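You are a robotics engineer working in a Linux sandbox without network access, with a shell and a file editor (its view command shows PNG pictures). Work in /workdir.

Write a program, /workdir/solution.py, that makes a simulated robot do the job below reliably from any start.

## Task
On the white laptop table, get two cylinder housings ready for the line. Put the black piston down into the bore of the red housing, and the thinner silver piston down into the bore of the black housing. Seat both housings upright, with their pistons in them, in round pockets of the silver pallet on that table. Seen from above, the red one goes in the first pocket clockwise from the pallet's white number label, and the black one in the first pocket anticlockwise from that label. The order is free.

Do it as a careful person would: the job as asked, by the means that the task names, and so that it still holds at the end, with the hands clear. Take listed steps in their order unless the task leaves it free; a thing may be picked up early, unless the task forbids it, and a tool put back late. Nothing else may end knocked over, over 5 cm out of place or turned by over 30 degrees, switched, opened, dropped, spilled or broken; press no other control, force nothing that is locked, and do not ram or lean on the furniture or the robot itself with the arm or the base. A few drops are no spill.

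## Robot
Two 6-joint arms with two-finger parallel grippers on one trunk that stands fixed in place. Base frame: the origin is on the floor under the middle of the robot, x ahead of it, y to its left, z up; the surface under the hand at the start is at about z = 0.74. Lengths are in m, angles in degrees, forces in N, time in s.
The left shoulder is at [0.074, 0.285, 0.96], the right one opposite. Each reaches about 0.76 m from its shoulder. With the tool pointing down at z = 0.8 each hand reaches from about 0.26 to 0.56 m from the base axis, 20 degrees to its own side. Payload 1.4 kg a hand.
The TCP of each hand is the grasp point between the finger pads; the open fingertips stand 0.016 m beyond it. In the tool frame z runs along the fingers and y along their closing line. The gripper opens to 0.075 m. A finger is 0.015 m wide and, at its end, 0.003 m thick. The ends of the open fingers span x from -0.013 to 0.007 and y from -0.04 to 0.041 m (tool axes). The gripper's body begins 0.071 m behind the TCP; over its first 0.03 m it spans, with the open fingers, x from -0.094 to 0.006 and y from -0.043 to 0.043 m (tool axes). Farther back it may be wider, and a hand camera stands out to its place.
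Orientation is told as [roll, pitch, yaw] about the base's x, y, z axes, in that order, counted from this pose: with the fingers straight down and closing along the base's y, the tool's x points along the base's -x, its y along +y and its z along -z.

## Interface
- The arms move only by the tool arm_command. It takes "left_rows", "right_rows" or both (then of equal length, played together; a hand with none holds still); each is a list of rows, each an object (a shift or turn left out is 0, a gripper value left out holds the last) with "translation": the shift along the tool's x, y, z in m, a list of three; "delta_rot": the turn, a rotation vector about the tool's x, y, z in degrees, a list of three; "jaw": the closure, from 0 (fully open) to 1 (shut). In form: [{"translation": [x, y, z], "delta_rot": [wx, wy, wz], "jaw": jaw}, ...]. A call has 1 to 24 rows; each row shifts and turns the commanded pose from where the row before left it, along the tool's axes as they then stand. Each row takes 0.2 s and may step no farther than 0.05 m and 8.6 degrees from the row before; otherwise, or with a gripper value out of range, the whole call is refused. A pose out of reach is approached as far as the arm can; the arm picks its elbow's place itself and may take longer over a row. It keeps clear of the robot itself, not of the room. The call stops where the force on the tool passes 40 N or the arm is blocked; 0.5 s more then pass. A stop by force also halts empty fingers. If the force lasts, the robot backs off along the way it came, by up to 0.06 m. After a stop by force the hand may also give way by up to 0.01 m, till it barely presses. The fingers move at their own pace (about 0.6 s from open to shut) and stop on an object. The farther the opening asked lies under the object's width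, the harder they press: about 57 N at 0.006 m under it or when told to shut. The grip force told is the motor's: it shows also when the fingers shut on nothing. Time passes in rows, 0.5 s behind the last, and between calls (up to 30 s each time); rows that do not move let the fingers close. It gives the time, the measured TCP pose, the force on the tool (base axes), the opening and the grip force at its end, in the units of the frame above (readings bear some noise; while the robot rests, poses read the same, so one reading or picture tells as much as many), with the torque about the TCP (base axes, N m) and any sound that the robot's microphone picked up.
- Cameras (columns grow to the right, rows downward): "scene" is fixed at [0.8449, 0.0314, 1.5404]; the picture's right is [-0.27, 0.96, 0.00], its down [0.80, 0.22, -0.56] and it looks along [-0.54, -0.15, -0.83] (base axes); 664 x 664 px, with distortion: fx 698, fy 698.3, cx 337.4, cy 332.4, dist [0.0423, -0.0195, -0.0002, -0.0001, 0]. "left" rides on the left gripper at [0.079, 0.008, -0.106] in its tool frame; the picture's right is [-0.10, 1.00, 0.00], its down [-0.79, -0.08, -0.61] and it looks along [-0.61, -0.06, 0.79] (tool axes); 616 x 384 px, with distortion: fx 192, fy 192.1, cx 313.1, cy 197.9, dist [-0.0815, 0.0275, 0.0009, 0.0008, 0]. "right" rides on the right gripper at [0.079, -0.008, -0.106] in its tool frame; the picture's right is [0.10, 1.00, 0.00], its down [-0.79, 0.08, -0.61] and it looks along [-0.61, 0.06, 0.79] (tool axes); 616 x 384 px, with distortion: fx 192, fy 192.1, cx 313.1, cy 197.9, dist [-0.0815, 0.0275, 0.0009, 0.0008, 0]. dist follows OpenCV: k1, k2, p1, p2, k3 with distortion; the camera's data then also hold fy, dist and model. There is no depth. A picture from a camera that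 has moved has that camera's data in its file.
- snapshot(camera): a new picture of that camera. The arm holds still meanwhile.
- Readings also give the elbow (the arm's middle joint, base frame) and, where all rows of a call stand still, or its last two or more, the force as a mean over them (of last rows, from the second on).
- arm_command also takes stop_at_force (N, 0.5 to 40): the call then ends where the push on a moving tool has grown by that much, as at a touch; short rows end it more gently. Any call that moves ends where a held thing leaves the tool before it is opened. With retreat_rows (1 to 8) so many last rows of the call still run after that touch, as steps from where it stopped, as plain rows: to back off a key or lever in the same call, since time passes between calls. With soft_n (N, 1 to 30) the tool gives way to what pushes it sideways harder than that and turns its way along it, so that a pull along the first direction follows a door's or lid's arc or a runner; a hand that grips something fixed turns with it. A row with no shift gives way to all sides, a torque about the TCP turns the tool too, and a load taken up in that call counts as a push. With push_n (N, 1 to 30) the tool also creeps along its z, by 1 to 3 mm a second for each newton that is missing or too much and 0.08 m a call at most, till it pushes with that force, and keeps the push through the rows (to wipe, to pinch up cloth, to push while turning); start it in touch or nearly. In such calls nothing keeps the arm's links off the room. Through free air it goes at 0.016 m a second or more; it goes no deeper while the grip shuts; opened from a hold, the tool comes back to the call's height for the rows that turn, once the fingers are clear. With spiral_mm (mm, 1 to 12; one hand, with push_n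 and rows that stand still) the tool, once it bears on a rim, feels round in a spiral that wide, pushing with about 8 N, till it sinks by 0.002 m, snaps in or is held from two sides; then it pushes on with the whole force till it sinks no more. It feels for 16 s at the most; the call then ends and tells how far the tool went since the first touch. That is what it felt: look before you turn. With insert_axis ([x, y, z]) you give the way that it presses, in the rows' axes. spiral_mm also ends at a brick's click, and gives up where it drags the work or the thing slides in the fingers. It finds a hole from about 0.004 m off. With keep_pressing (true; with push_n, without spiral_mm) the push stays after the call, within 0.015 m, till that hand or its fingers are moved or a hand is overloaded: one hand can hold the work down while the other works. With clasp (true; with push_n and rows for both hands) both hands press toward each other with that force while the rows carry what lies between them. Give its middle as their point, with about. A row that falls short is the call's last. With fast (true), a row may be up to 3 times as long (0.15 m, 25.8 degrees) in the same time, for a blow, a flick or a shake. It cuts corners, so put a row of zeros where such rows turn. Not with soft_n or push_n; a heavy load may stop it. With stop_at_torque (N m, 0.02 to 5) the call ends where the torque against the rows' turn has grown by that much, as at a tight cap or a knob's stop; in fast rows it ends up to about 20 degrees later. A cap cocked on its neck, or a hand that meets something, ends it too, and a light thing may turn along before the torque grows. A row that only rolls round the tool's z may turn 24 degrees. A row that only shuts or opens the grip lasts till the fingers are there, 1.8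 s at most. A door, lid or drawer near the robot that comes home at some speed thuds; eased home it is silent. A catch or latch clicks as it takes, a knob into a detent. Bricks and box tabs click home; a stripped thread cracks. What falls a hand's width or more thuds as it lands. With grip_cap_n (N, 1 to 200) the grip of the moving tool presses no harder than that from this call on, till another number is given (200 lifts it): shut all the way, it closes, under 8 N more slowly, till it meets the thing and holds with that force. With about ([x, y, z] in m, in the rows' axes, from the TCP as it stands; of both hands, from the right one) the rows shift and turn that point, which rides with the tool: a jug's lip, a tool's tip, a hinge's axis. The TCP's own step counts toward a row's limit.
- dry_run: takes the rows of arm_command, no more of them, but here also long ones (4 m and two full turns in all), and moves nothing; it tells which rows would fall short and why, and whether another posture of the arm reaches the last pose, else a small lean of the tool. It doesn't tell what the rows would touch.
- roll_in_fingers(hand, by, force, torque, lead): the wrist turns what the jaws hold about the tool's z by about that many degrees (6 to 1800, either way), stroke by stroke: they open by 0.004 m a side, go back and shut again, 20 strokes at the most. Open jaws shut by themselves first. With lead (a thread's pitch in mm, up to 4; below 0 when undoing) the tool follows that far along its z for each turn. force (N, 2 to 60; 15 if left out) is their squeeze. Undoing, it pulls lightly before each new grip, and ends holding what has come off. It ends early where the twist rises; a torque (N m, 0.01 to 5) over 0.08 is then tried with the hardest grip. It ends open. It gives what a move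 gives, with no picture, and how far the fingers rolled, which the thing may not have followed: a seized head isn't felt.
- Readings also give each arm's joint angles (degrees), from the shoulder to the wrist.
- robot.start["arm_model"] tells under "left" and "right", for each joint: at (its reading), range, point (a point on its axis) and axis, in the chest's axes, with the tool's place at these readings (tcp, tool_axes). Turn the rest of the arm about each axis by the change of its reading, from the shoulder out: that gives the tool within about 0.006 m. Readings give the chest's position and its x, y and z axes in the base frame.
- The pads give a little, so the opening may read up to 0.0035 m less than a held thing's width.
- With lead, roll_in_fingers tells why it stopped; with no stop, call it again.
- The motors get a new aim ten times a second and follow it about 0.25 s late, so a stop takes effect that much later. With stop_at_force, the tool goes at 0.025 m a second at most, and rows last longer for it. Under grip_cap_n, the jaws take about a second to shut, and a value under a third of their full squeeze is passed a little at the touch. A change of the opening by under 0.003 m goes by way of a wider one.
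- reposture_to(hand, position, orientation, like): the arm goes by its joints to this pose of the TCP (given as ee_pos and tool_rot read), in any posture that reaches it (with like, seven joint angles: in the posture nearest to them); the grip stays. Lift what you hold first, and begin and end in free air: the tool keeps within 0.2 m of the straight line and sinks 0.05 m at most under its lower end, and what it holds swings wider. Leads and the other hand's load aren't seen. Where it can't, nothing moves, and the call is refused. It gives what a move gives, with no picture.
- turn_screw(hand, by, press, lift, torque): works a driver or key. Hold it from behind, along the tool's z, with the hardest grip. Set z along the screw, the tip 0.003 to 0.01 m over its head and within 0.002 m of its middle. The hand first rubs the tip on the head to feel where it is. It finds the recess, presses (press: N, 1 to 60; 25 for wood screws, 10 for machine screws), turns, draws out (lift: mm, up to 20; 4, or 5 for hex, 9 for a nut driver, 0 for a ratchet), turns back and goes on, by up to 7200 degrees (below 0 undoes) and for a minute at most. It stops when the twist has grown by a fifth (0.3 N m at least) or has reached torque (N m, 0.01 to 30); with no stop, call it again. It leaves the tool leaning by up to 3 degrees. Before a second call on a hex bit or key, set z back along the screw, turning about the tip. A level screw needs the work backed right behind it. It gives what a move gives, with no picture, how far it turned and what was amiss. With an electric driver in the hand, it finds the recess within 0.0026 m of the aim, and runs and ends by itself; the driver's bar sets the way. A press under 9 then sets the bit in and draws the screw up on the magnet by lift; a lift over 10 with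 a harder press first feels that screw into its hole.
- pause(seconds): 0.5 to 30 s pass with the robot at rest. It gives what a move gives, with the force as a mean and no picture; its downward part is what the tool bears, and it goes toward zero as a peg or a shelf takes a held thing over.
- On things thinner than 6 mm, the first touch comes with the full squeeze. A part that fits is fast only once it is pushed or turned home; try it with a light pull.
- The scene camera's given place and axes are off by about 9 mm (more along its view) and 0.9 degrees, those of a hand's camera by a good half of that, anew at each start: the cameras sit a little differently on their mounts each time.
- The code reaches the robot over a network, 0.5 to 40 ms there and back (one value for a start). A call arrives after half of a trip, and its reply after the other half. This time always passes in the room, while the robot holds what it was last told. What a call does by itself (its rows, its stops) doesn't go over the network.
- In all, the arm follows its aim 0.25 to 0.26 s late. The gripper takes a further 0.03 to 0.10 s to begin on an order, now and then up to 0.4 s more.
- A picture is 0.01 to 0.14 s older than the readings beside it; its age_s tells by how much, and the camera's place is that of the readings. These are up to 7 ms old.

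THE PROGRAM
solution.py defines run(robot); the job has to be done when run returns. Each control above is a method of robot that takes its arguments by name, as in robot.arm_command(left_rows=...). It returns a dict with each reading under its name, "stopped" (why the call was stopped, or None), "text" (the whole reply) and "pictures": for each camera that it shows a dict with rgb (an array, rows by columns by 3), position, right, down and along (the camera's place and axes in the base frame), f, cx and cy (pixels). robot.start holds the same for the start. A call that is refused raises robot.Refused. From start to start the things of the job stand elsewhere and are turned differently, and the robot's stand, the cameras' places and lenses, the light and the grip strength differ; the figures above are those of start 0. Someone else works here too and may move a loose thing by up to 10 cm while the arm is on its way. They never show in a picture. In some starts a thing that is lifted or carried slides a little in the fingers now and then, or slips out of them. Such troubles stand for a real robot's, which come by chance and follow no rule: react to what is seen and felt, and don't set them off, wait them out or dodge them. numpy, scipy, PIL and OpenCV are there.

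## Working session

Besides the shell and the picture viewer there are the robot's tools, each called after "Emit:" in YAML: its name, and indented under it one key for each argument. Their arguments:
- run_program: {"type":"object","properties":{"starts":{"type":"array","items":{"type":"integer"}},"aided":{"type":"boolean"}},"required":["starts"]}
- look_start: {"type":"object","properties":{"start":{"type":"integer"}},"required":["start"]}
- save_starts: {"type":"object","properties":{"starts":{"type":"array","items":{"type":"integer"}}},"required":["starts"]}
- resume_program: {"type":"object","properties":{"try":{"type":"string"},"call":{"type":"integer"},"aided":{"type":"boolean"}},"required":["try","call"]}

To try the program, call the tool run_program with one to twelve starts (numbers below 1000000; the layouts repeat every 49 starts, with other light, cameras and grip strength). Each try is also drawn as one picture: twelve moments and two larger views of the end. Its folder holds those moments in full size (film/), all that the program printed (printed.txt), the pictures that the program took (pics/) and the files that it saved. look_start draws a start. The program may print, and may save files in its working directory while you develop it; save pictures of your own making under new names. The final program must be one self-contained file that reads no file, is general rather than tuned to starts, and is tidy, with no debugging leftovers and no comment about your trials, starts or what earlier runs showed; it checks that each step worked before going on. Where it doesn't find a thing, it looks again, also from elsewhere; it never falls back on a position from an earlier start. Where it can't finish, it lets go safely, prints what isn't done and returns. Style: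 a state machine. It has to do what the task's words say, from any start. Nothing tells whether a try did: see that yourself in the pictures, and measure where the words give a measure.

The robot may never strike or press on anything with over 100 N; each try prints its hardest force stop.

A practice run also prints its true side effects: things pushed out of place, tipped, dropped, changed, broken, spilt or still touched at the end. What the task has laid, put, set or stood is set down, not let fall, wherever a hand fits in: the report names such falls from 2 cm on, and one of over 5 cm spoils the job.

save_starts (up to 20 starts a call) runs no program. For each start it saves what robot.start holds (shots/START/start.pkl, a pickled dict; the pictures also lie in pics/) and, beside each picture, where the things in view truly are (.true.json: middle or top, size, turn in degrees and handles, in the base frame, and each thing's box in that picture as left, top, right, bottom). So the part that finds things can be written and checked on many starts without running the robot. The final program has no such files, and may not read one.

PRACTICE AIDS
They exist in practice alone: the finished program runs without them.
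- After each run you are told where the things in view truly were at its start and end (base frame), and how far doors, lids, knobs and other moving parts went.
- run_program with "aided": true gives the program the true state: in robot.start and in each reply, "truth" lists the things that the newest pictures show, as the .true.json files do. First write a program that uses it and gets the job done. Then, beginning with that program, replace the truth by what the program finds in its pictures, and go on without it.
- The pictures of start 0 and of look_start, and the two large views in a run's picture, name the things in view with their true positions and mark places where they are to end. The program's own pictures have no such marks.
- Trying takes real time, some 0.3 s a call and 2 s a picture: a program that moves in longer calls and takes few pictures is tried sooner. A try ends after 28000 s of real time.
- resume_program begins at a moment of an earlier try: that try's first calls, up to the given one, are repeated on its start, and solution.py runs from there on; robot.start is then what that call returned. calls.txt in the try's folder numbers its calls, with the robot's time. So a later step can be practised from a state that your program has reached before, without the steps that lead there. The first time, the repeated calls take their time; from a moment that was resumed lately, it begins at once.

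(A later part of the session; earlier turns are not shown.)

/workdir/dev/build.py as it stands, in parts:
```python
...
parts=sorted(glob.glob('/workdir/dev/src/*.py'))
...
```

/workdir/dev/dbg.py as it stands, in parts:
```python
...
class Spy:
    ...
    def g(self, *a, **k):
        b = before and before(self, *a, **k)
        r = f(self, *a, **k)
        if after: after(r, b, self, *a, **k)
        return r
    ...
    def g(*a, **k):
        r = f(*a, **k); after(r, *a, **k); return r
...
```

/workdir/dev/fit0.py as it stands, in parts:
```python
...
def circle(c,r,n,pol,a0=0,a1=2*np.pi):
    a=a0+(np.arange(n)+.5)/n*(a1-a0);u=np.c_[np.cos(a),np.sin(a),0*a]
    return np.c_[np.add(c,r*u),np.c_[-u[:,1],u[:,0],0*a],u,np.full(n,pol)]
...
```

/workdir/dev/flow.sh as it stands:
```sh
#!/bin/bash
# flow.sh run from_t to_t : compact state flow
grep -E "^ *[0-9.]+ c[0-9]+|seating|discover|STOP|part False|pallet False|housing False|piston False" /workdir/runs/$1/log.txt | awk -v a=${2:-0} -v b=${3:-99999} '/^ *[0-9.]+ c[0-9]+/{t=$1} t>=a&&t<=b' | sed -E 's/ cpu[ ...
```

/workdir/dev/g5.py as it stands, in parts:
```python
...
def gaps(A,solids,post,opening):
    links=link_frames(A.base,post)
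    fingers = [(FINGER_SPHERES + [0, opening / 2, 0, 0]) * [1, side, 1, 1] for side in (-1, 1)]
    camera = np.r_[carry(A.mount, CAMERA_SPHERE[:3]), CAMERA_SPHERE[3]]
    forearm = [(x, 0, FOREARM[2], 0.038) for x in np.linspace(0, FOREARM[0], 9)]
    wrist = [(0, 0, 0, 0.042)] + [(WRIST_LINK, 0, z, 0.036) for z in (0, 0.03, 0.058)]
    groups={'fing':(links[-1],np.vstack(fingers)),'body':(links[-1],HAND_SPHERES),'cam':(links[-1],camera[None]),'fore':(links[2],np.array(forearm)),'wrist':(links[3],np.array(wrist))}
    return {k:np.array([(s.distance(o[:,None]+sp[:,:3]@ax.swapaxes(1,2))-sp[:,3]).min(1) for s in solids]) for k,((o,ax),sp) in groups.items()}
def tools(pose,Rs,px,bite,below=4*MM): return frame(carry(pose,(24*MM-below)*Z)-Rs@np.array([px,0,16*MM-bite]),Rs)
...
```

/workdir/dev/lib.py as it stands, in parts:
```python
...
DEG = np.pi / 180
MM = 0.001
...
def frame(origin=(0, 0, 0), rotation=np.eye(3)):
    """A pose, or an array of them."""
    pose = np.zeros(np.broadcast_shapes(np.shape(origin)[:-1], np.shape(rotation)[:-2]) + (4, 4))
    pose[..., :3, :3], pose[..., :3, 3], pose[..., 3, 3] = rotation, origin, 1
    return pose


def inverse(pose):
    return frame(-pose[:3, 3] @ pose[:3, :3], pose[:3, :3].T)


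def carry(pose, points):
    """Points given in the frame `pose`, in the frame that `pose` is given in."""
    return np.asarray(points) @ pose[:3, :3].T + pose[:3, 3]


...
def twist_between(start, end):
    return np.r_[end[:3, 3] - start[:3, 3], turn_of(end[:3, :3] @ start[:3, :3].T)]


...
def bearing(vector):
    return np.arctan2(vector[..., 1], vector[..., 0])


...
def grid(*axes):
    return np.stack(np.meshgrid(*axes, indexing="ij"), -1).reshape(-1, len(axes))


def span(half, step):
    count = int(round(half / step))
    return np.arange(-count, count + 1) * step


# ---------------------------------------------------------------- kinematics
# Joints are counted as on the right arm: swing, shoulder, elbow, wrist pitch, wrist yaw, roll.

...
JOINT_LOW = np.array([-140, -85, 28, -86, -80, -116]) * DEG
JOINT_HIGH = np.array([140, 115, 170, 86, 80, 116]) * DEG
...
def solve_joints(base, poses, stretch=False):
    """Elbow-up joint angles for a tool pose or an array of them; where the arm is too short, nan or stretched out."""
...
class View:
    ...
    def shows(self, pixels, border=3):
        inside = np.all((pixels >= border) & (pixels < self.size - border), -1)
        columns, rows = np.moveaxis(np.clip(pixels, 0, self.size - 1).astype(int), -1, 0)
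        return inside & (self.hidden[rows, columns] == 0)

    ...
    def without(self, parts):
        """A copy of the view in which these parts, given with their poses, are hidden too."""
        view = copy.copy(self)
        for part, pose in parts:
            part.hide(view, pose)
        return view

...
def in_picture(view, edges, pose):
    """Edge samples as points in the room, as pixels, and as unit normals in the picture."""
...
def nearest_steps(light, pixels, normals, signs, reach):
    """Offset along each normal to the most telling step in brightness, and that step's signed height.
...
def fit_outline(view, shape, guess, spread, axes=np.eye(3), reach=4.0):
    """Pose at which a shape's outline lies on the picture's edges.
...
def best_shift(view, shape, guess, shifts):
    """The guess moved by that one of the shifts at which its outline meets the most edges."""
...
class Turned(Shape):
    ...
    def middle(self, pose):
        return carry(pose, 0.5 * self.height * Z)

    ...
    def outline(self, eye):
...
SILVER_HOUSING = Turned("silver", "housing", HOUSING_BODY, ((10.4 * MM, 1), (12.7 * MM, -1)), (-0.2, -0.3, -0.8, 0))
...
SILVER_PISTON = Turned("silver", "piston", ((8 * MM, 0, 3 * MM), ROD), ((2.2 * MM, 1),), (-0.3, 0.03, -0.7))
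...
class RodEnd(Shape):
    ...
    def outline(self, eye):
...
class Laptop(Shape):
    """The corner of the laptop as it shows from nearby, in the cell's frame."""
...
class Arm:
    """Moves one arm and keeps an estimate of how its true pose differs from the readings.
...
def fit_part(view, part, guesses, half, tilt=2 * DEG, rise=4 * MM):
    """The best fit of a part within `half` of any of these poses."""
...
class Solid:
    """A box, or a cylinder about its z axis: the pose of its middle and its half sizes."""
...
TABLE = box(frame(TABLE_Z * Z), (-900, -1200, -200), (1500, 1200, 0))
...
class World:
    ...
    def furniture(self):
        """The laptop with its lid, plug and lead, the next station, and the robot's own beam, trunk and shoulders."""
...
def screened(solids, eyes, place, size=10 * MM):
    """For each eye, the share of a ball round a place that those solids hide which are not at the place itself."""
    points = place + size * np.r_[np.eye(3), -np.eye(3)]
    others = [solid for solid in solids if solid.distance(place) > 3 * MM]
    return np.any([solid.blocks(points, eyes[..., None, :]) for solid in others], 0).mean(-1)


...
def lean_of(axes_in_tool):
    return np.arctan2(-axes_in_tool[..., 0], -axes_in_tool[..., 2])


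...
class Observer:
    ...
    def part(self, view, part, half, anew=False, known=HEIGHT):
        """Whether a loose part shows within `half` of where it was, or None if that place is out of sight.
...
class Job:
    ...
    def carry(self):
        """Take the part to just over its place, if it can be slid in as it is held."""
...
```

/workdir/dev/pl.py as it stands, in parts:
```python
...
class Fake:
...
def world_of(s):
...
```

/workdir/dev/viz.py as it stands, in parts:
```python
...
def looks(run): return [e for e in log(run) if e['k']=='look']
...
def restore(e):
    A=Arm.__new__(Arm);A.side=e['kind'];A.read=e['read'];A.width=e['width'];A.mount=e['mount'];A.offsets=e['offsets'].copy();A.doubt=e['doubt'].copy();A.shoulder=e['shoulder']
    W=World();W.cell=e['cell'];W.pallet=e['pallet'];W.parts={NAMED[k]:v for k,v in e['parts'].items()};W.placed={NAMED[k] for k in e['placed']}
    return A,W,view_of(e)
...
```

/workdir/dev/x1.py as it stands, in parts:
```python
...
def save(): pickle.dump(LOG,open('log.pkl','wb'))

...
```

View /tmp/a.png

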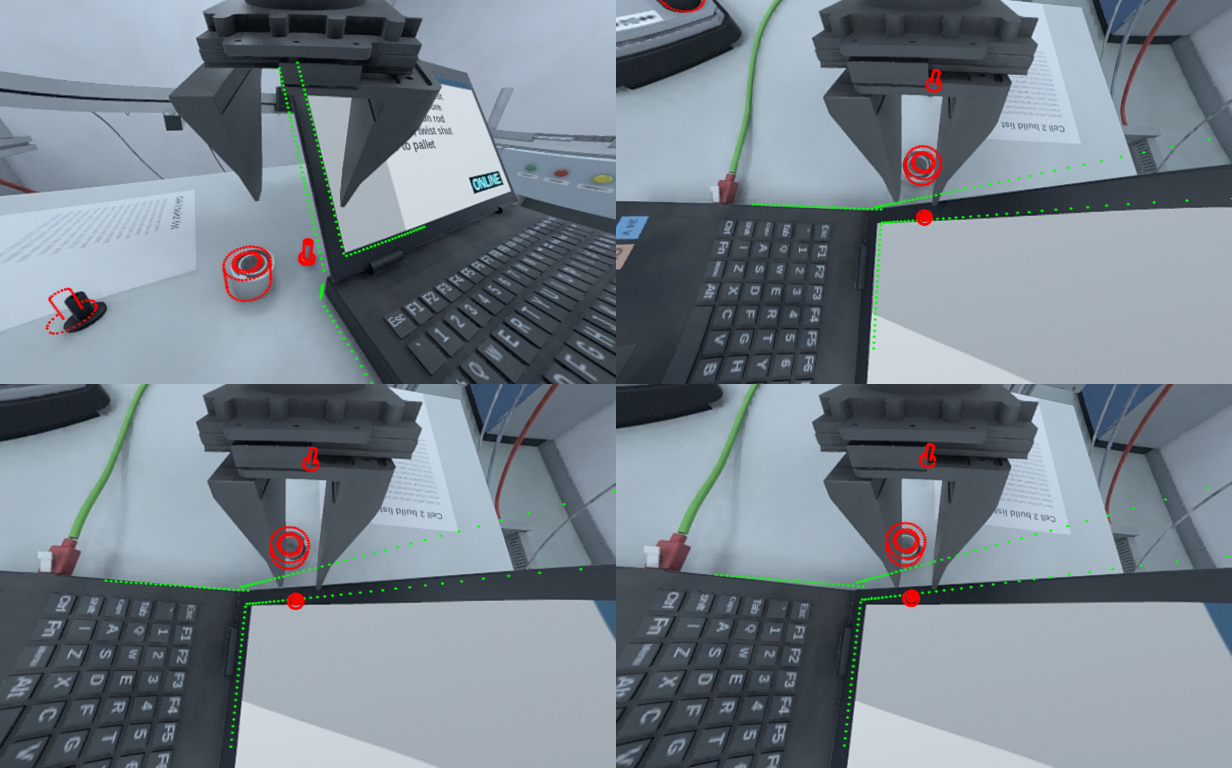

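```bash
cd /workdir/dev; cat pl.py g6.py g5.py; cat ed.py build.py; cat common.py | head -40
```

```text
from d4 import *
class Fake:
    Refused=Exception
    def __init__(s,k): s.start=load(k)
def world_of(s):
    cam,cell,pal=C[s];T=truth(s);W=World();W.cell=shifted(room(T),.74*Z) if 'laptop lid' in T else cell
    if 'carrier pallet' in T: t=T['carrier pallet'][0];W.pallet=frame([*t['centre'][:2],.781],turn(t['yaw']*DEG*Z))
    else: W.pallet=levelled(pal,.781)
    v=View(load(s)['pictures']['scene'],cam)
    for p,t in true_parts(T).items():
        ax=Z
        if t['tilt']>8:
            f=search_part(v,p,np.array(t['centre']),.03,TABLE_Z,lambda p:True);ax=f.pose[:3,2]
        W.parts[p]=p.resting(t['centre'],ax,TABLE_Z)
    return W
def plan_all(s):
    W=world_of(s);R=Fake(s);arms=[Arm(R,'right'),Arm(R,'left')];o=f'{s:2d}';t0=time.time()
    base=arms[s==38].base;order=sorted((RED_HOUSING,BLACK_HOUSING),key=lambda p:-length((W.seat(p)[:3,3]-base)[:2]))+[BLACK_PISTON,SILVER_PISTON]
    for p in order:
        for A in (arms[::-1] if s==38 else arms):
            P=Planner(A,W);g=P.grasp(p)
            if g: break
        o+=f" |{p.colour[0]}{p.kind[0]}{'L' if A.side=='left' else ''} "
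        if not g: o+='NONE'
        else:
            pose=W.parts[p];T=g.tool(p,pose);H=squared_up(p,inverse(T)@pose);sl=P.slide(p,H);q=solve_joints(A.base,T)/DEG
            sk=np.arcsin(T[:3,1]@pose[:3,2])/DEG
            o+=f"c{g.cost:.1f} l{lean_of(H[:3,2])/DEG:.0f}"+(f" y{q[4]:.0f},{q[5]:.0f}" if abs(q[4])+abs(q[5])>30 else '')+(f" sk{sk:.0f}" if abs(sk)>3 else '')+(' b' if g.bite<.004 else '')
            if sl and sl.cost<DETOUR_COST+1: o+=(f" t{sl.tilt/DEG:.0f}" if round(sl.tilt/DEG) not in(8,20) else '')+(f" s{(sl.spin-sl.plane)/DEG:.0f}" if abs(sl.spin-sl.plane)>.1 else '')
            else: d=P.set_down(p,H);o+=f" DOWN t{tilt_of(d.pose)/DEG:.0f}"
        W.parts[p]=W.seat(p)
    print(o,f'{time.time()-t0:.0f}s',flush=True)
if __name__=='__main__':
    for s in (range(int(sys.argv[1]),49,2) if len(sys.argv)==2 else map(int,sys.argv[2:])): plan_all(s)
from pl import *
from g5 import gaps
for s in map(int,sys.argv[1:]):
    W=world_of(s);R=Fake(s);part=SILVER_PISTON;pose=W.parts[part]
    if SILVER_HOUSING not in W.parts: W.parts[SILVER_HOUSING]=W.cell@frame([.052,-.05,0])
    for p in (RED_HOUSING,BLACK_HOUSING): W.parts[p]=W.seat(p)
    W.parts.pop(BLACK_PISTON,None)
    F=W.obstacles([part]);solids=[TABLE,F[0],F[1],Solid(W.parts[SILVER_HOUSING]@frame(.0125*Z),np.array([.02,.02,.0125]),True)];names=['table','base','lid','sh']
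    print(s,(carry(inverse(W.cell),pose[:3,3])/MM).round())
    for side in (['left','right'] if s==38 else ['right']):
        A=Arm(R,side);P=Planner(A,W);t0=time.time()
        G=[P.grasp(part,6,False)]+[P.bent_grasp(part,o) for o in (.024,.018)]
        for g in G:
            if not np.isfinite(g.cost): print('  none');continue
            T=np.array([g.tool(part,pose,k) for k in (2,1,0)]);q=solve_joints(A.base,T);Gp=gaps(A,solids,q,g.opening);m=np.min([x.min(0) for x in Gp.values()],0)
            H=inverse(T[0])@pose;on=P.onward(part,squared_up(part,H),6)
            print(f'  c{g.cost:.1f} skew {np.arcsin(T[0,2,1])/DEG:.0f} lean {lean_of(T[0,2,:3])/DEG:.0f} pt',(carry(H,part.grip_point)/MM).round()[::2],'gaps',(m/MM).round(),'q',(q[0]/DEG).round().astype(int),[k+':'+names[int(x[:,0].argmin())] for k,x in Gp.items() if x[:,0].min()<m[0]+.003],
              'scr',screened(W.obstacles(),(T@A.mount)[:,:3,3],part.middle(pose)).round(1),'far',((T[2]-T[0])[:3,3]@W.cell[:3,:3]/MM).round(),type(on).__name__[:2],on and round(on.cost))
        print('  ',round(time.time()-t0),'s',flush=True)
from pl import *
import lib
from scipy.spatial.transform import Rotation as Ro
LOW=np.array([-140,-85,26,-88,-86,-118])*DEG;HIGH=np.array([140,115,170,88,86,118])*DEG
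def gaps(A,solids,post,opening):
    links=link_frames(A.base,post)
    fingers = [(FINGER_SPHERES + [0, opening / 2, 0, 0]) * [1, side, 1, 1] for side in (-1, 1)]
    camera = np.r_[carry(A.mount, CAMERA_SPHERE[:3]), CAMERA_SPHERE[3]]
    forearm = [(x, 0, FOREARM[2], 0.038) for x in np.linspace(0, FOREARM[0], 9)]
    wrist = [(0, 0, 0, 0.042)] + [(WRIST_LINK, 0, z, 0.036) for z in (0, 0.03, 0.058)]
    groups={'fing':(links[-1],np.vstack(fingers)),'body':(links[-1],HAND_SPHERES),'cam':(links[-1],camera[None]),'fore':(links[2],np.array(forearm)),'wrist':(links[3],np.array(wrist))}
    return {k:np.array([(s.distance(o[:,None]+sp[:,:3]@ax.swapaxes(1,2))-sp[:,3]).min(1) for s in solids]) for k,((o,ax),sp) in groups.items()}
def tools(pose,Rs,px,bite,below=4*MM): return frame(carry(pose,(24*MM-below)*Z)-Rs@np.array([px,0,16*MM-bite]),Rs)
if __name__=='__main__':
  rng=np.random.default_rng(0);R0=Ro.random(200000,random_state=0).as_matrix();R0=R0[R0[:,2,2]<-.05]
  for s in map(int,sys.argv[1:]):
    W=world_of(s);R=Fake(s);A=Arm(R,'left' if s==38 else 'right');part=SILVER_PISTON;pose=W.parts[part]
    F=W.furniture();solids=[TABLE,F[0],F[1],Solid(W.parts[SILVER_HOUSING]@frame(.0125*Z),np.array([.02,.02,.0125]),True)];names=['table','base','lid','sh']
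    print(s,(carry(inverse(W.cell),pose[:3,3])/MM).round())
    for lim in (8,16,25,35,45):
        Rs=R0
        for it in range(5):
            Rs=Rs[np.abs(Rs[:,2,1])<np.sin(lim*DEG)];T=tools(pose,Rs,0,4*MM);q=solve_joints(A.base,T);ok=((q>LOW)&(q<HIGH)).all(1);q,T,Rs=q[ok],T[ok],Rs[ok]
            if not len(q): break
            G=gaps(A,solids,q,.02);m=np.min([g.min(0)-(.004 if k in('fore','wrist') else 0) for k,g in G.items()],0);top=np.argsort(-m)[:30];i=top[0]
            Rs=np.r_[Rs[top],(Ro.from_rotvec(rng.normal(0,.05/(it+1),(1500,3))).as_matrix()@np.repeat(Rs[top],50,0)[:1500] if len(top)==30 else Rs[top])]
        if not len(q): print('  none');continue
        z=T[i,:3,2]@W.cell[:3,:3]
        print(f'  skew {np.arcsin(T[i,2,1])/DEG:.0f} lean {lean_of(T[i,2,:3])/DEG:.0f} gap {m[i]/MM:.0f} tilt {np.arccos(-z[2])/DEG:.0f} toward {bearing(z)/DEG:.0f} q',(q[i]/DEG).round(),{k:(names[int(g[:,i].argmin())],int(g[:,i].min()/MM)) for k,g in G.items() if g[:,i].min()<m[i]+.006},'cam',(carry(inverse(W.cell),(T[i]@A.mount)[:3,3])/MM).round(),flush=True)
def sub(f,a,b,n=1):
    f='/workdir/dev/'+(f if '/' in f or not f[0].isdigit() else 'src/'+f)
    s=open(f).read(); assert s.count(a)>=1,(f,a); open(f,'w').write(s.replace(a,b) if n==0 else s.replace(a,b,n))
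def block(f,start,end,new):
    g='/workdir/dev/'+(f if not f[0].isdigit() else 'src/'+f)
    s=open(g).read(); i=s.index(start); j=s.index(end,i+1) if end else len(s); open(g,'w').write(s[:i]+new+s[j:])
import glob,sys
parts=sorted(glob.glob('/workdir/dev/src/*.py'))
tail=[a for a in sys.argv[1:] if a.endswith('.py')]
if tail and '--job' not in sys.argv: parts=[p for p in parts if 'job' not in p]
text='\n\n'.join(open(p).read().rstrip('\n')+'\n' for p in parts)
open('/workdir/dev/lib.py','w').write('\n\n'.join(open(p).read().rstrip('\n')+'\n' for p in sorted(glob.glob('/workdir/dev/src/*.py'))))
for t in tail: text+='\n\n'+open(t).read()
if '--lib' not in sys.argv: open('/workdir/solution.py','w').write(text)
import json,pickle,glob,numpy as np,cv2
def load(s):
    return pickle.load(open(f'/workdir/shots/{s}/start.pkl','rb'))
def truth(s):
    T={}
    for c in ('scene','left','right'):
        try: t=json.load(open(f'/workdir/shots/{s}/pics/000_{c}.true.json'))['things']
        except: continue
        for x in t:
            key=x['name']
            p=x.get('centre',x.get('top'))
            T.setdefault(key,[])
            if not any(np.allclose(p,y.get('centre',y.get('top'))) for y in T[key]): T[key].append(x)
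    return T
def montage(ims,cols,path,labels=None):
    h=max(i.shape[0] for i in ims);w=max(i.shape[1] for i in ims)
    rows=(len(ims)+cols-1)//cols
    M=np.zeros((rows*h,cols*w,3),np.uint8)
    for k,i in enumerate(ims):
        i=np.ascontiguousarray(i).copy()
        if i.ndim==2: i=np.dstack([i]*3)
        if labels: cv2.putText(i,str(labels[k]),(4,18),0,0.6,(255,255,0),2)
        M[k//cols*h:k//cols*h+i.shape[0],k%cols*w:k%cols*w+i.shape[1]]=i
    cv2.imwrite(path,M[:,:,::-1])
```

```bash
cd /workdir/dev; python build.py --lib; cat > g7.py <<'E'
from g5 import *
rng=np.random.default_rng(0);R0=Ro.random(300000,random_state=0).as_matrix();R0=R0[R0[:,2,2]<-.05]
for s in map(int,sys.argv[1:]):
    W=world_of(s);R=Fake(s);A=Arm(R,'left' if s==38 else 'right');part=SILVER_PISTON;pose=W.parts[part]
    if SILVER_HOUSING not in W.parts: W.parts[SILVER_HOUSING]=W.cell@frame([.052,-.05,0])
    F=W.furniture();solids=[TABLE,F[0],F[1],Solid(W.parts[SILVER_HOUSING]@frame(.0125*Z),np.array([.02,.02,.0125]),True)];names=['table','base','lid','sh']
    print(s,(carry(inverse(W.cell),pose[:3,3])/MM).round(),'shoulder',(carry(inverse(W.cell),A.base)/MM).round())
    for lim in (10,20,30,40,50,62):
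        Rs=R0
        for it in range(5):
            Rs=Rs[np.abs(Rs[:,2,1])<np.sin(lim*DEG)];T=tools(pose,Rs,0,5*MM);q=solve_joints(A.base,T);ok=((q>JOINT_LOW+3*DEG)&(q<JOINT_HIGH-3*DEG)).all(1)
            ok&=screened(solids[1:],(T@A.mount)[:,:3,3],part.middle(pose),8*MM)<.2
            q,T,Rs=q[ok],T[ok],Rs[ok]
            if not len(q): break
            G=gaps(A,solids,q,.022);G['fing'][0]+=.008;m=np.min([g.min(0)-(.004 if k in('fore','wrist') else 0) for k,g in G.items()],0);top=np.argsort(-m)[:30];i=top[0]
            Rs=np.r_[Rs[top],(Ro.from_rotvec(rng.normal(0,.05/(it+1),(1500,3))).as_matrix()@np.repeat(Rs[top],50,0)[:1500] if len(top)==30 else Rs[top])]
        if not len(q): print('  none');continue
        z=T[i,:3,2]@W.cell[:3,:3]
        print(f'  skew {np.arcsin(T[i,2,1])/DEG:.0f} lean {lean_of(T[i,2,:3])/DEG:.0f} gap {m[i]/MM:.0f} tilt {np.arccos(-z[2])/DEG:.0f} toward {bearing(z)/DEG:.0f} q',(q[i]/DEG).round().astype(int),' '.join(f'{k}:{names[int(g[:,i].argmin())]}' for k,g in G.items() if g[:,i].min()<m[i]+.006),'cam',(carry(inverse(W.cell),(T[i]@A.mount)[:3,3])/MM).round().astype(int),flush=True)
E
(python g7.py 47 17 42 43 > o0.txt &  python g7.py 46 5 38 8 > o1.txt; wait); cat o0.txt o1.txt
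```

```text
47 [-31. -77.   0.] shoulder [-228.  266.  220.]
  skew 10 lean -15 gap -9 tilt 18 toward 176 q [ -5  54  80  59  12 -77] fing:lid body:lid cam [ -56 -126  150]
  skew 16 lean -32 gap -2 tilt 35 toward 175 q [ -2  72  53  83  22 -64] fing:sh body:lid cam:lid cam [ -21 -123  153]
  skew -26 lean -3 gap 1 tilt 27 toward 163 q [-14  70  48  83  17  48] body:lid fore:lid cam [ 29 -14 132]
  skew -27 lean -3 gap 1 tilt 27 toward 163 q [-14  71  47  83  17  47] body:lid fore:lid cam [ 29 -14 132]
  skew -50 lean 21 gap 2 tilt 53 toward -158 q [-2 74 51 83 47 53] fing:lid body:lid cam [36 34 79]
  skew -51 lean 20 gap 2 tilt 54 toward -157 q [-1 74 51 83 48 51] fing:lid body:lid cam [34 35 79]
17 [ -7. -55.   0.] shoulder [-231.  316.  220.]
  skew 10 lean -46 gap -1 tilt 47 toward -141 q [  5  62  81  50  45 -85] fing:lid body:table cam [ 36 -53 155]
  skew 20 lean -38 gap 1 tilt 42 toward -152 q [  4  64  73  62  38 -91] fing:sh cam [ 42 -82 151]
  skew -30 lean 40 gap 4 tilt 49 toward -155 q [-3 71 49 79 45 75] fing:lid body:lid cam [81 50 56]
  skew -38 lean -4 gap 6 tilt 38 toward -159 q [-4 79 34 83 35 22] fing:lid body:lid cam [ 22  39 121]
  skew -37 lean -4 gap 6 tilt 38 toward -159 q [-4 79 34 83 34 21] fing:lid body:lid cam [ 22  39 122]
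  skew -38 lean -4 gap 6 tilt 38 toward -159 q [-4 79 34 83 35 21] fing:sh body:lid cam [ 22  40 121]
42 [ -3. -63.   0.] shoulder [-280.  314.  220.]
  skew 2 lean -34 gap -1 tilt 34 toward -155 q [  4  81  33  82  30 -64] fing:sh cam:lid cam [  3 -75 160]
  skew -20 lean 54 gap 2 tilt 57 toward -142 q [ 4 77 40 81 54 88] fing:lid cam [79 52 27]
  skew -27 lean 41 gap 5 tilt 48 toward -145 q [ 1 78 34 83 46 73] fing:sh body:lid cam [70 53 55]
  skew -40 lean 11 gap 5 tilt 41 toward -142 q [ 2 80 31 77 40 26] fing:lid cam [ 14  51 102]
  skew -43 lean 11 gap 6 tilt 44 toward -140 q [ 3 80 32 77 43 25] fing:lid cam [13 53 99]
  skew -43 lean 11 gap 6 tilt 44 toward -140 q [ 3 81 31 78 43 25] fing:lid cam [13 53 99]
43 [-20. -78.   0.] shoulder [-232.  366.  220.]
  skew 10 lean -21 gap -7 tilt 23 toward -164 q [ -9  70  49  70  21 -93] fing:lid body:lid cam [ -25 -125  155]
  skew 20 lean -32 gap -4 tilt 37 toward -163 q [ -6  82  33  83  33 -95] fing:sh body:lid cam [  16 -122  151]
  skew -30 lean 56 gap 3 tilt 61 toward -145 q [-6 83 31 78 60 70] fing:lid cam:table cam [59 40 22]
  skew -32 lean 56 gap 3 tilt 62 toward -145 q [-5 83 31 78 61 67] fing:lid body:sh cam:table cam [56 42 23]
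  skew -31 lean 56 gap 3 tilt 62 toward -145 q [-5 83 31 78 61 68] fing:lid body:sh cam:table cam [57 41 23]
  skew -31 lean 56 gap 3 tilt 62 toward -145 q [-5 83 31 78 61 68] fing:lid body:sh cam:table cam [57 41 23]
46 [-20. -80.   0.] shoulder [-232.  366.  220.]
  skew 10 lean -20 gap -7 tilt 22 toward -159 q [ -9  67  56  64  21 -99] fing:lid body:lid cam [ -21 -127  154]
  skew 20 lean -31 gap -3 tilt 36 toward -163 q [ -6  82  32  83  33 -96] fing:lid body:lid cam [  14 -125  151]
  skew -29 lean 56 gap 3 tilt 61 toward -146 q [-6 83 31 78 60 70] fing:lid body:lid cam:table cam [60 37 22]
  skew -32 lean 57 gap 3 tilt 62 toward -145 q [-5 83 31 77 61 67] fing:lid body:sh cam:table cam [56 40 22]
  skew -32 lean 56 gap 3 tilt 62 toward -145 q [-5 83 31 77 61 66] fing:sh body:sh cam:table cam [55 41 23]
  skew -32 lean 56 gap 3 tilt 62 toward -145 q [-6 83 31 77 61 66] fing:lid body:sh cam:table cam [55 41 23]
5 [-31. -41.   0.] shoulder [-232.  366.  220.]
  skew 10 lean 58 gap -8 tilt 59 toward -143 q [ -4  57  80  52  58 113] fing:lid cam:table cam [86 38 13]
  skew -15 lean 50 gap -8 tilt 52 toward -158 q [-7 74 45 83 49 98] fing:lid body:lid cam [83 41 36]
  skew 21 lean -30 gap -7 tilt 36 toward -151 q [  -3   58   80   52   35 -110] fing:lid cam [ 14 -77 149]
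  skew 34 lean 56 gap -7 tilt 62 toward -128 q [ -3  46 110   8  61 111] fing:lid cam:table cam [85 39 16]
  skew 34 lean 55 gap -7 tilt 62 toward -128 q [ -3  46 110   9  60 113] fing:lid cam:table cam [86 37 19]
  skew 34 lean 56 gap -7 tilt 62 toward -128 q [ -3  46 110   8  61 112] fing:lid cam:table cam [85 38 17]
38 [-37. -59.   0.] shoulder [507. 431. 220.]
  skew 10 lean 62 gap -16 tilt 63 toward -140 q [-5 87 31 -1  2 12] cam:table cam [85 12  6]
  skew 18 lean 61 gap -11 tilt 62 toward -142 q [-5 87 31  0  3 21] fing:lid cam:table cam [92 -1 11]
  skew 25 lean 61 gap -10 tilt 64 toward -132 q [-8 88 31 -3 -9 24] fing:lid cam:table cam [86 11 12]
  skew 40 lean 57 gap -8 tilt 66 toward -168 q [ 0 88 32 -1 31 61] fing:lid cam [100 -94  22]
  skew 50 lean 51 gap -4 tilt 66 toward -173 q [ 1 89 32  0 36 76] fing:lid body:sh cam [  93 -114   34]
  skew 54 lean 60 gap -3 tilt 73 toward -169 q [  1  86  46 -21  34  70] fing:lid body:sh cam:table cam [  97 -106   21]
8 [  15. -101.    0.] shoulder [-231.  316.  220.]
  skew 10 lean -14 gap 13 tilt 17 toward 180 q [ -7  78  31  82  13 -83] fing:sh body:lid cam [  -8 -153  150]
  skew -11 lean 2 gap 20 tilt 11 toward -148 q [-14  76  31  73  11  12] fing:table body:lid wrist:lid cam [ -3 -19 133]
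  skew -11 lean 2 gap 20 tilt 11 toward -147 q [-13  75  32  73  11  11] fing:table body:lid wrist:lid cam [ -4 -19 133]
  skew -11 lean 2 gap 20 tilt 11 toward -148 q [-13  76  32  73  11  11] fing:table body:lid wrist:lid cam [ -4 -19 133]
  skew -11 lean 2 gap 20 tilt 11 toward -148 q [-13  76  31  73  11  11] fing:table body:lid wrist:lid cam [ -4 -19 134]
  skew -11 lean 2 gap 20 tilt 11 toward -148 q [-13  76  31  73  11  11] fing:table body:lid wrist:lid cam [ -3 -19 134]
```

```bash
cd /workdir/dev; for r in 42 43; do echo == $r; ./flow.sh 018_start$r | cut -c1-1500 | sed 's/.*seating \([0-9.]*\) TRUE[^|]*|[0-9]* choose bp r|/.../'; done; awk '/examine silver/{f=1} f' ../runs/018_start43/log.txt | grep -v "^      fit" | sed -E 's/ cpu[0-9]+//; s/ +/ /g' | cut -c1-140 | head -50
```

```text
== 42
0 survey None r|disc True [639.6 -106. 740. ] 0|disc True [584.6 -283.9 740. ] 0|disc True [548.8 -334. 740. ] 0|disc True [719.4 -53.4 740. ] 0|disc True [518.4 -381. 740. ] 0|4 choose None r|4 calibrate bh r|60 choose bh r|60 approach bh r|80 grip bh r|83 lift bh r|85 carry bh r|90 align bh r|98 land bh r|100 slide bh r|106 align bh r|116 land bh r|118 slide bh r|125 inspect bh r|seating 1.00 TRUE [0. 0. 12.] t0|127 choose bh r|127 approach rh r|142 grip rh r|145 lift rh r|147 carry rh r|147 put_aside rh r|158 choose rh r|158 approach rh r|170 grip rh r|174 lift rh r|176 carry rh r|178 align rh r|185 land rh r|187 slide rh r|194 inspect rh r|seating 0.62 TRUE [1. 1. 12.] t0|196 choose rh r|196 examine sp r|212 choose sp r|212 approach sp r|259 grip sp r|262 lift sp r|266 carry sp r|266 put_aside sp r|276 choose sp r|276 approach sp r|299 grip sp r|302 lift sp r|304 carry sp r|307 align sp r|320 land sp r|321 slide sp r|330 inspect sp r|seating 0.97 TRUE [1. 0. 12.] t0|331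 choose sp r|331 examine bp r|341 choose bp r|341 approach bp r|part False |357 search bp r|disc True [723.4 -51.9 740. ] 0|357 choose bp r|357 examine bp r|366 choose bp r|366 approach bp r|part False |409 search bp r|disc True [715.9 -58.1 740. ] 0|412 choose bp r|412 examine bp r|420 choose bp r|420 approach bp r|435 grip bp r|438 lift bp r|441 carry bp r|444 align bp r|446 carry bp r|446 put_aside bp r|456 choose bp r|456 approach bp r|468 grip bp r|471 lift bp r|473 carry bp r|476 align bp r|483 land b
== 43
...307 finish None r|
 205.9 c108 examine silver piston r w12.2 q[48. 46. 69. 40. 0. 3.]
 look 27 right
 correct sup 0.52 ev 29 dev [3.2] offs [ 0.7 -1.1 1.7 -1.7 0.1 -2.2 -10.6 3.7]
 part True moved [10.9 2.1 0. ] tilt 0
 laptop moved [ 9.3 -2.9 -0.4]
 223.0 c111 choose silver piston r w12.2 q[-7. 39. 75. 57. 29. 75.]
 223.0 c111 approach silver piston r w12.2 q[-7. 39. 75. 57. 29. 75.]
 grasp cost 15.8 lean -19 skew -25 far [75.1 86.1 89.2] at [ 509.6 -474.9 740. ] tilt 0
 look 28 right
 correct sup 0.41 ev 17 dev [-0.5 -0.8 5. ] offs [ 0.6 -1.4 1.9 -1.7 0.2 -2.4 -11.5 4.9]
 part True moved [-0. 0. 0.] tilt 0
 look 29 right
 part None moved [0. 0. 0.] tilt 0
 look 30 right
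 part None moved [0. 0. 0.] tilt 0
 268.7 c120 grip silver piston r w24.3 q[ -8. 72. 48. 59. 31. -37.]
 grasp error (tool) [ 0.3 -0.8 -1.5]
 271.8 c123 lift silver piston r w7.3 q[ -8. 72. 48. 59. 31. -37.]
 look 31 right
 hold [-5.4 0.4 32.8] lean -19.3 change [-1.3 0.4 -0.8] 0.2 
 277.1 c126 carry silver piston r w7.3 q[ 5. 60. 61. 39. 43. -55.]
 283.7 c128 align silver piston r w7.3 q[ 39. 42. 77. 61. -14. 50.]
 look 32 right
 hold [-6. 0.1 32.5] lean -20.3 change [-0.6 -0.3 -0.3] -1.0 est [ 3.2 -2. 64.4] t15 TRUE [ 1. -2. 69.] t15
 correct sup 0.78 ev 140 dev [ 1.5 0. -0.7] offs [ 0.8 -1.1 1.8 -2. 0.4 -2.2 -10.2 3.7]
 pallet True moved [1.9 0.5 0.3]
 housing True [ 0.2 -0.1 0.1] tilt 0.0
 look 33 right
 hold [-6. 0.3 32.4] lean -20.8 change [-0. 0.2 -0.1] -0.5 est [ 3.4 2.4 48.2] t15 TRUE [ 1. 2. 52.] t14
 correct sup 0.78 ev 127 dev [-0.2 -0.1 0. ] offs [ 0.8 -1.1 1.9 -2. 0.4 -2.1 -10. 3.5]
 pallet True moved [ 0.4 -1.1 -0.1]
 housing True [ 0.1 -0. 0.1] tilt 0.0
 before nudge [ 7.2 0.5 11.4]
 finger height 15.5
 290.6 c133 land silver piston r w7.3 q[ 39. 44. 78. 59. -15. 50.]
 slide cost 2.4 tilt -14 off [ 7.3 0.3 10.3] droop [ 0. -0.2 0.4 -0.2 -0.3 0.2]
 pressed to [ 4.5 0.2 -4.6] [-6.1, -3.9, 2.1]
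 292.5 c134 slide silver piston r w7.3 q[ 39. 46. 79. 57. -16. 49.]
 pressed to [ -1.7 0.3 -10.3] [5.6, 4.8, 0.1]
 pressed to [ 0.2 0.5 -10.3] [-6.8, -4.3, -0.3]
 299.3 c139 inspect silver piston r w12.2 q[ 39. 53. 60. 77. -16. 50.]
 look 34 right
 correct sup 0.71 ev 142 dev [ 1.2 -0.5 0.3] offs [ 0.6 -1. 1.4 -0.9 0.3 -2.4 -11.9 3.8]
 pallet True moved [-2. -3.1 -0.1]
 seating 0.36 TRUE [-1. 1. 12.] t0
 housing True [-0.6 0.6 0.1] tilt 0.1
 piston True (array([0.5, 1. , 0. ]), 12.8) TRUE [-1. 1. 15.] t0
 304.0 c141 choose silver piston r w12.2 q[51. 29. 98. 35. -0. 3.]
 304.0 c141 inspect black piston r w12.2 q[51. 29. 98. 35. -0. 3.]
 look 35 right
```

```bash
cd /workdir/dev; awk '/examine silver/{f=1} f' ../runs/018_start42/log.txt | grep -v "^      fit" | sed -E 's/ cpu[0-9]+//; s/ +/ /g' | cut -c1-140 | head -64; grep -h "droop" ../runs/018_start17/log.txt | sed 's/.*droop//' | head -12; grep -n STOP ../runs/018_start17/log.txt | cut -c1-260
```

```text
 196.0 c110 examine silver piston r w58.4 q[39. 50. 67. 40. -1. -2.]
 look 26 right
 correct sup 0.40 ev 17 dev [0.8] offs [ 1.2 0. -0.3 -2.4 1.2 1.8 -16.2 -2.1]
 part True moved [-5.3 2.5 0. ] tilt 0
 laptop moved [-0.6 -3.7 -0.2]
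 212.9 c113 choose silver piston r w58.4 q[-7. 46. 60. 70. 13. 61.]
 212.9 c113 approach silver piston r w58.4 q[-7. 46. 60. 70. 13. 61.]
 grasp cost 13.9 lean -23 skew -13 far [ 3.7 83.5 40.8] at [ 514.4 -384. 740. ] tilt 0
 look 27 right
 correct sup 0.50 ev 24 dev [-2.8 1.7 2.9] offs [ 1.1 -0.4 0.1 -2.2 1.2 1.5 -17.8 0.6]
 part True moved [ 0.1 -0. 0. ] tilt 0
 look 28 right
 part None moved [0. 0. 0.] tilt 0
 look 29 right
 part None moved [0. 0. 0.] tilt 0
 259.2 c122 grip silver piston r w24.2 q[ 2. 70. 53. 63. 25. -54.]
 grasp error (tool) [-1.2 0.4 -0.3]
 262.3 c125 lift silver piston r w7.3 q[ 2. 69. 53. 63. 25. -54.]
 look 30 right
 hold [-4.4 -0.2 28.9] lean -20.3 change [ 0.4 -0.2 0.2] 3.1 
 266.0 c128 carry silver piston r w7.3 q[ 14. 62. 61. 61. 31. -58.]
 266.0 c128 put_aside silver piston r w7.3 q[ 14. 62. 61. 61. 31. -58.]
 276.9 c134 choose silver piston r w24.1 q[ 50. 46. 88. 53. 19. -76.]
 276.9 c134 approach silver piston r w24.1 q[ 50. 46. 88. 53. 19. -76.]
 grasp cost 2.2 lean 35 skew 0 far [ 0. 0. 60.] at [368.8 -52.2 740. ] tilt 0
 look 31 right
 correct sup 0.54 ev 30 dev [3.5] offs [ 1.2 -0.2 -0.5 -2.4 1.4 1.7 -16.4 -1.9]
 part True moved [7.6 0.2 0. ] tilt 0
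 look 32 right
 correct sup 0.52 ev 30 dev [1.2] offs [ 1.2 -0.4 -0.4 -2.5 1.4 1.7 -16.3 -1.7]
 part True moved [1.6 1.8 0. ] tilt 0
 look 33 right
 correct sup 0.51 ev 29 dev [-1.4] offs [ 1.2 -0.1 -0.6 -2.4 1.4 1.7 -16.5 -2.1]
 part True moved [-2.3 -0.3 0. ] tilt 0
 299.3 c144 grip silver piston r w24.1 q[ 36. 30. 126. -8. -1. -2.]
 grasp error (tool) [-0.5 -0.3 -0. ]
 302.1 c147 lift silver piston r w7.5 q[ 36. 30. 126. -8. -1. -2.]
 look 34 right
 hold [12.1 -0.2 26.7] lean 33.4 change [-0.8 -0.2 -0.3] -2.0 
 304.2 c150 carry silver piston r w7.5 q[ 36. 21. 122. 5. -2. -2.]
 307.7 c151 align silver piston r w7.5 q[39. 50. 71. 15. -1. -1.]
 look 35 right
 hold [12.1 -0. 27. ] lean 33.6 change [0.1 0.2 0.3] 0.3 est [ 1.4 1.5 64.9] t13 TRUE [-2. 1. 63.] t12
 correct sup 0.61 ev 82 dev [-1.6 0.1 0. ] offs [ 1.2 0.2 -0.4 -2.6 1.3 1.8 -16.2 -2.3]
 pallet True moved [2. 0.8 0. ]
 housing True [-0.8 -1.3 -0.3] tilt 0.4
 look 36 right
 hold [11.9 0. 27.2] lean 34.0 change [-0.3 0. 0.2] 0.3 est [ 0.7 -1. 43.2] t13 TRUE [-2. 1. 44.] t12
 correct sup 0.68 ev 99 dev [ 0.3 -0.1 0. ] offs [ 1.2 0.1 -0.3 -2.6 1.3 1.7 -16.2 -2.1]
 pallet True moved [ 1. -2.5 -0.3]
 housing True [-0.6 -1.1 -0.4] tilt 0.3
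 before nudge [ 6.6 1.1 10.9]
 finger height 12.6
 320.0 c161 land silver piston r w7.5 q[39. 52. 74. 9. -1. -2.]
 slide cost 2.2 tilt -14 off [6.7 0.3 9.8] droop [ 0. -0.5 0.3 -0.5 0. 0.1]
 pressed to [ 8.2 -0.2 -0.3] [-4.4, -3.9, 1.5]
 321.7 c162 slide silver piston r w7.5 q[39. 53. 74. 7. -1. -2.]
 pressed to [-0.4 0.4 -7. ] [7.5, 5.6, -1.5]
 pressed to [ 2.6 0.4 -4.4] [-5.7, -4.8, 0.4]
 330.1 c167 inspect silver piston r w12.1 q[40. 58. 52. 32. -1. -2.]
 look 37 right
 correct sup 0.62 ev 82 dev [-0.7 0.1 0.1] offs [ 1.2 0.2 -0.3 -2.6 1.3 1.8 -16.1 -2.3]
 pallet True moved [-2.1 2.2 0.2]
 seating 0.97 TRUE [ 1. 0. 12.] t0
 [ 0.  -0.   0.   0.  -0.  -0.1]
 [ 0.1 -0.4 -0.1  0.1  0.1  0.1]
 [-2.9 -0.1  2.2 -1.1 -3.   0.9]
 [-3.  -0.3  2.4 -1.  -3.   0.7]
 [-2.8 -0.   1.8 -1.3 -3.   0.7]
 [-2.7 -0.1  2.5 -1.2 -3.   0.5]
 [-2.7  0.1  1.5 -1.2 -3.   0.7]
 [-2.8  0.2  2.5 -1.1 -3.   0.8]
 [-2.6  0.4  2.  -1.2 -3.   1. ]
 [-2.7  0.3  1.6 -1.4 -3.   0.9]
 [-2.7  0.5  1.7 -1.1 -3.   0.9]
 [-2.7  0.5  1.4 -1.4 -3.   1.8]
175:    STOP/SOUND stopped in row 1 (right hand): the force on the tool passed its limit at 40 N (the readings are from after the stop); the commanded pose is now the measured one [] [0.1, 0.8, 1.0]
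```

```bash
cd /workdir/dev; cat > w4.py <<'E'
from viz import *
from PIL import Image
import sys
ims=[]
def fit_laptop(v,W):
    clear = v.without(W.parts.items())
    guess, _ = best_shift(clear, Laptop, W.cell, grid(span(18 * MM, 1.5 * MM), span(18 * MM, 1.5 * MM), [0]))
    return fit_outline(clear, Laptop, guess, [5 * MM, 5 * MM, 4 * MM, DEG, DEG, DEG],reach=7),clear
for a in sys.argv[1:]:
    run,n=a.split(':');e=looks(run)[int(n)];A,W,v=restore(e);im=(255*(v.rgb/255)**.7).astype(np.uint8)
    f,clear=fit_laptop(v,W)
    ed=Laptop.outline(carry(inverse(f.pose),v.eye));P,uv,nn=in_picture(v,ed,f.pose);off,st=nearest_steps(v.light@Laptop.channel,uv,nn,ed[:,9],1.5)
    w=np.where(clear.shows(uv),st**2/(st**2+100)/(1+(off/.375)**2),-1)
    for q,k in zip(uv,w): cv2.circle(im,tuple((q*8).clip(-1e5,1e5).astype(int)),10,(0,255,0) if k>.3 else (255,0,0) if k>=0 else (0,0,255),-1,cv2.LINE_AA,3)
    ims.append(im[::-1,::-1]);print(a,e['state'],'eye',(carry(inverse(f.pose),v.eye)/MM).round(),f'sup {f.support:.2f} ev {f.evidence:.0f}','moved',twist_between(W.cell,f.pose)*np.r_[[1e3]*3,[57.3]*3],'sd',np.sqrt(np.diag(f.covariance))[:3]/MM)
    for p in (SILVER_HOUSING,SILVER_PISTON):
        if p in W.parts:
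            g=fit_part(v,p,[f.pose@inverse(W.cell)@W.parts[p]],8*MM)
            if g.merit>.7:
                x=inverse(f.pose)@g.pose;ey=carry(inverse(f.pose),v.eye);m=p.middle(x);m=ey+(m-ey)*(ey[2]-.5*p.height)/(ey[2]-m[2])
                print('     ',p,f'{g.merit:.2f}',(m/MM).round(1),round(p.middle(x)[2]/MM,1),end='')
    print()
while len(ims)%2: ims.append(0*ims[0])
Image.fromarray(np.vstack([np.hstack(ims[i:i+2]) for i in range(0,len(ims),2)])).save('/tmp/a.png')
E
python w4.py 018_start43:{27,28,29,30} 018_start42:{26,27,28,29} >/tmp/o.txt; cat /tmp/o.txt; cp /tmp/a.png /tmp/b.png;  python w4.py 018_start47:{31,32,33,34} 018_start17:{23,24}
```

```text
018_start43:27 examine eye [ 91.  96. 198.] sup 0.70 ev 43 moved [ 6.91 -3.17 -4.92  0.13  0.18 -0.37] sd [0.2  1.53 1.75]
      silver piston 1.02 [-19.6 -78.3  12. ] 10.6
018_start43:28 approach eye [ 59.  14. 223.] sup 0.61 ev 27 moved [ 3.01 -7.86 -3.66  0.6  -0.4  -0.1 ] sd [0.49 0.58 1.99]
      silver housing 0.72 [ 57.9 -45.6  12.5] 13.2      silver piston 0.72 [-14.3 -68.4  12. ] 8.4
018_start43:29 approach eye [-30. -18. 179.] sup 0.62 ev 39 moved [-0.98  2.3  -8.61 -0.61  0.9  -0.02] sd [0.41 0.3  1.96]

018_start43:30 approach eye [-50. -25. 163.] sup 0.48 ev 21 moved [ -0.37   5.84 -13.17  -0.74   1.95   0.2 ] sd [0.73 0.7  2.39]

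018_start42:26 examine eye [ 61.  76. 236.] sup 0.72 ev 65 moved [-1.35 -4.41 -4.4   1.07  1.   -0.07] sd [0.25 1.33 2.53]
      silver housing 1.11 [ 53.3 -49.7  12.5] 11.0      silver piston 0.72 [ -3.8 -63.3  12. ] 11.8
018_start42:27 approach eye [ 25.  21. 213.] sup 0.58 ev 37 moved [-0.05 -1.39 -7.08 -0.88  0.4   0.61] sd [0.26 0.78 2.03]
      silver housing 1.02 [ 55.3 -50.7  12.5] 15.7      silver piston 0.73 [ -2.7 -64.7  12. ] 11.1
018_start42:28 approach eye [-29. -31. 198.] sup 0.65 ev 49 moved [-3.09  3.06 -8.97 -0.35  1.67 -0.14] sd [0.29 0.41 2.35]
      silver housing 1.14 [ 57.  -52.3  12.5] 23.4
018_start42:29 approach eye [-44. -38. 174.] sup 0.62 ev 37 moved [-4.37  6.43 -9.49  0.01  3.32  0.43] sd [0.43 0.85 2.72]

018_start47:31 examine eye [111.  55. 207.] sup 0.62 ev 40 moved [-2.67 -3.09 -6.48  1.76 -0.57  0.22] sd [0.45 1.3  2.07]
      silver housing 1.10 [ 54.5 -49.7  12.5] 11.0      silver piston 0.84 [-33.4 -78.1  12. ] 11.5
018_start47:32 approach eye [ 32. -53. 165.] sup 0.66 ev 7 moved [-5.31  3.99 -0.52 -0.02  0.02 -0.08] sd [1.55 0.68 3.78]
      silver housing 1.11 [ 52.3 -53.9  12.5] 11.6
018_start47:33 approach eye [-14. -42. 148.] sup 0.66 ev 33 moved [-0.89 -4.63 -0.7  -0.51  0.43 -0.34] sd [0.68 0.68 1.72]
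      silver housing 0.75 [ 51.3 -44.2  12.5] 12.1
018_start47:34 approach eye [-52. -38. 166.] sup 0.53 ev 25 moved [ -4.     7.08 -21.99  -0.68   2.29  -0.83] sd [0.41 0.9  2.02]

018_start17:23 examine eye [ 77.  86. 157.] sup 0.57 ev 45 moved [ -0.95 -11.2   -3.73  -0.32   0.12  -0.13] sd [0.17 1.36 1.25]
      silver housing 0.97 [ 54.9 -48.4  12.5] 11.4      silver piston 0.95 [ -5.6 -55.   12. ] 11.4
018_start17:24 approach eye [-24. -13. 247.] sup 0.66 ev 57 moved [ -6.36   7.89 -17.38   4.8    3.9    0.07] sd [0.46 0.49 2.87]
      silver housing 0.98 [ 57.6 -52.3  12.5] 24.7
```

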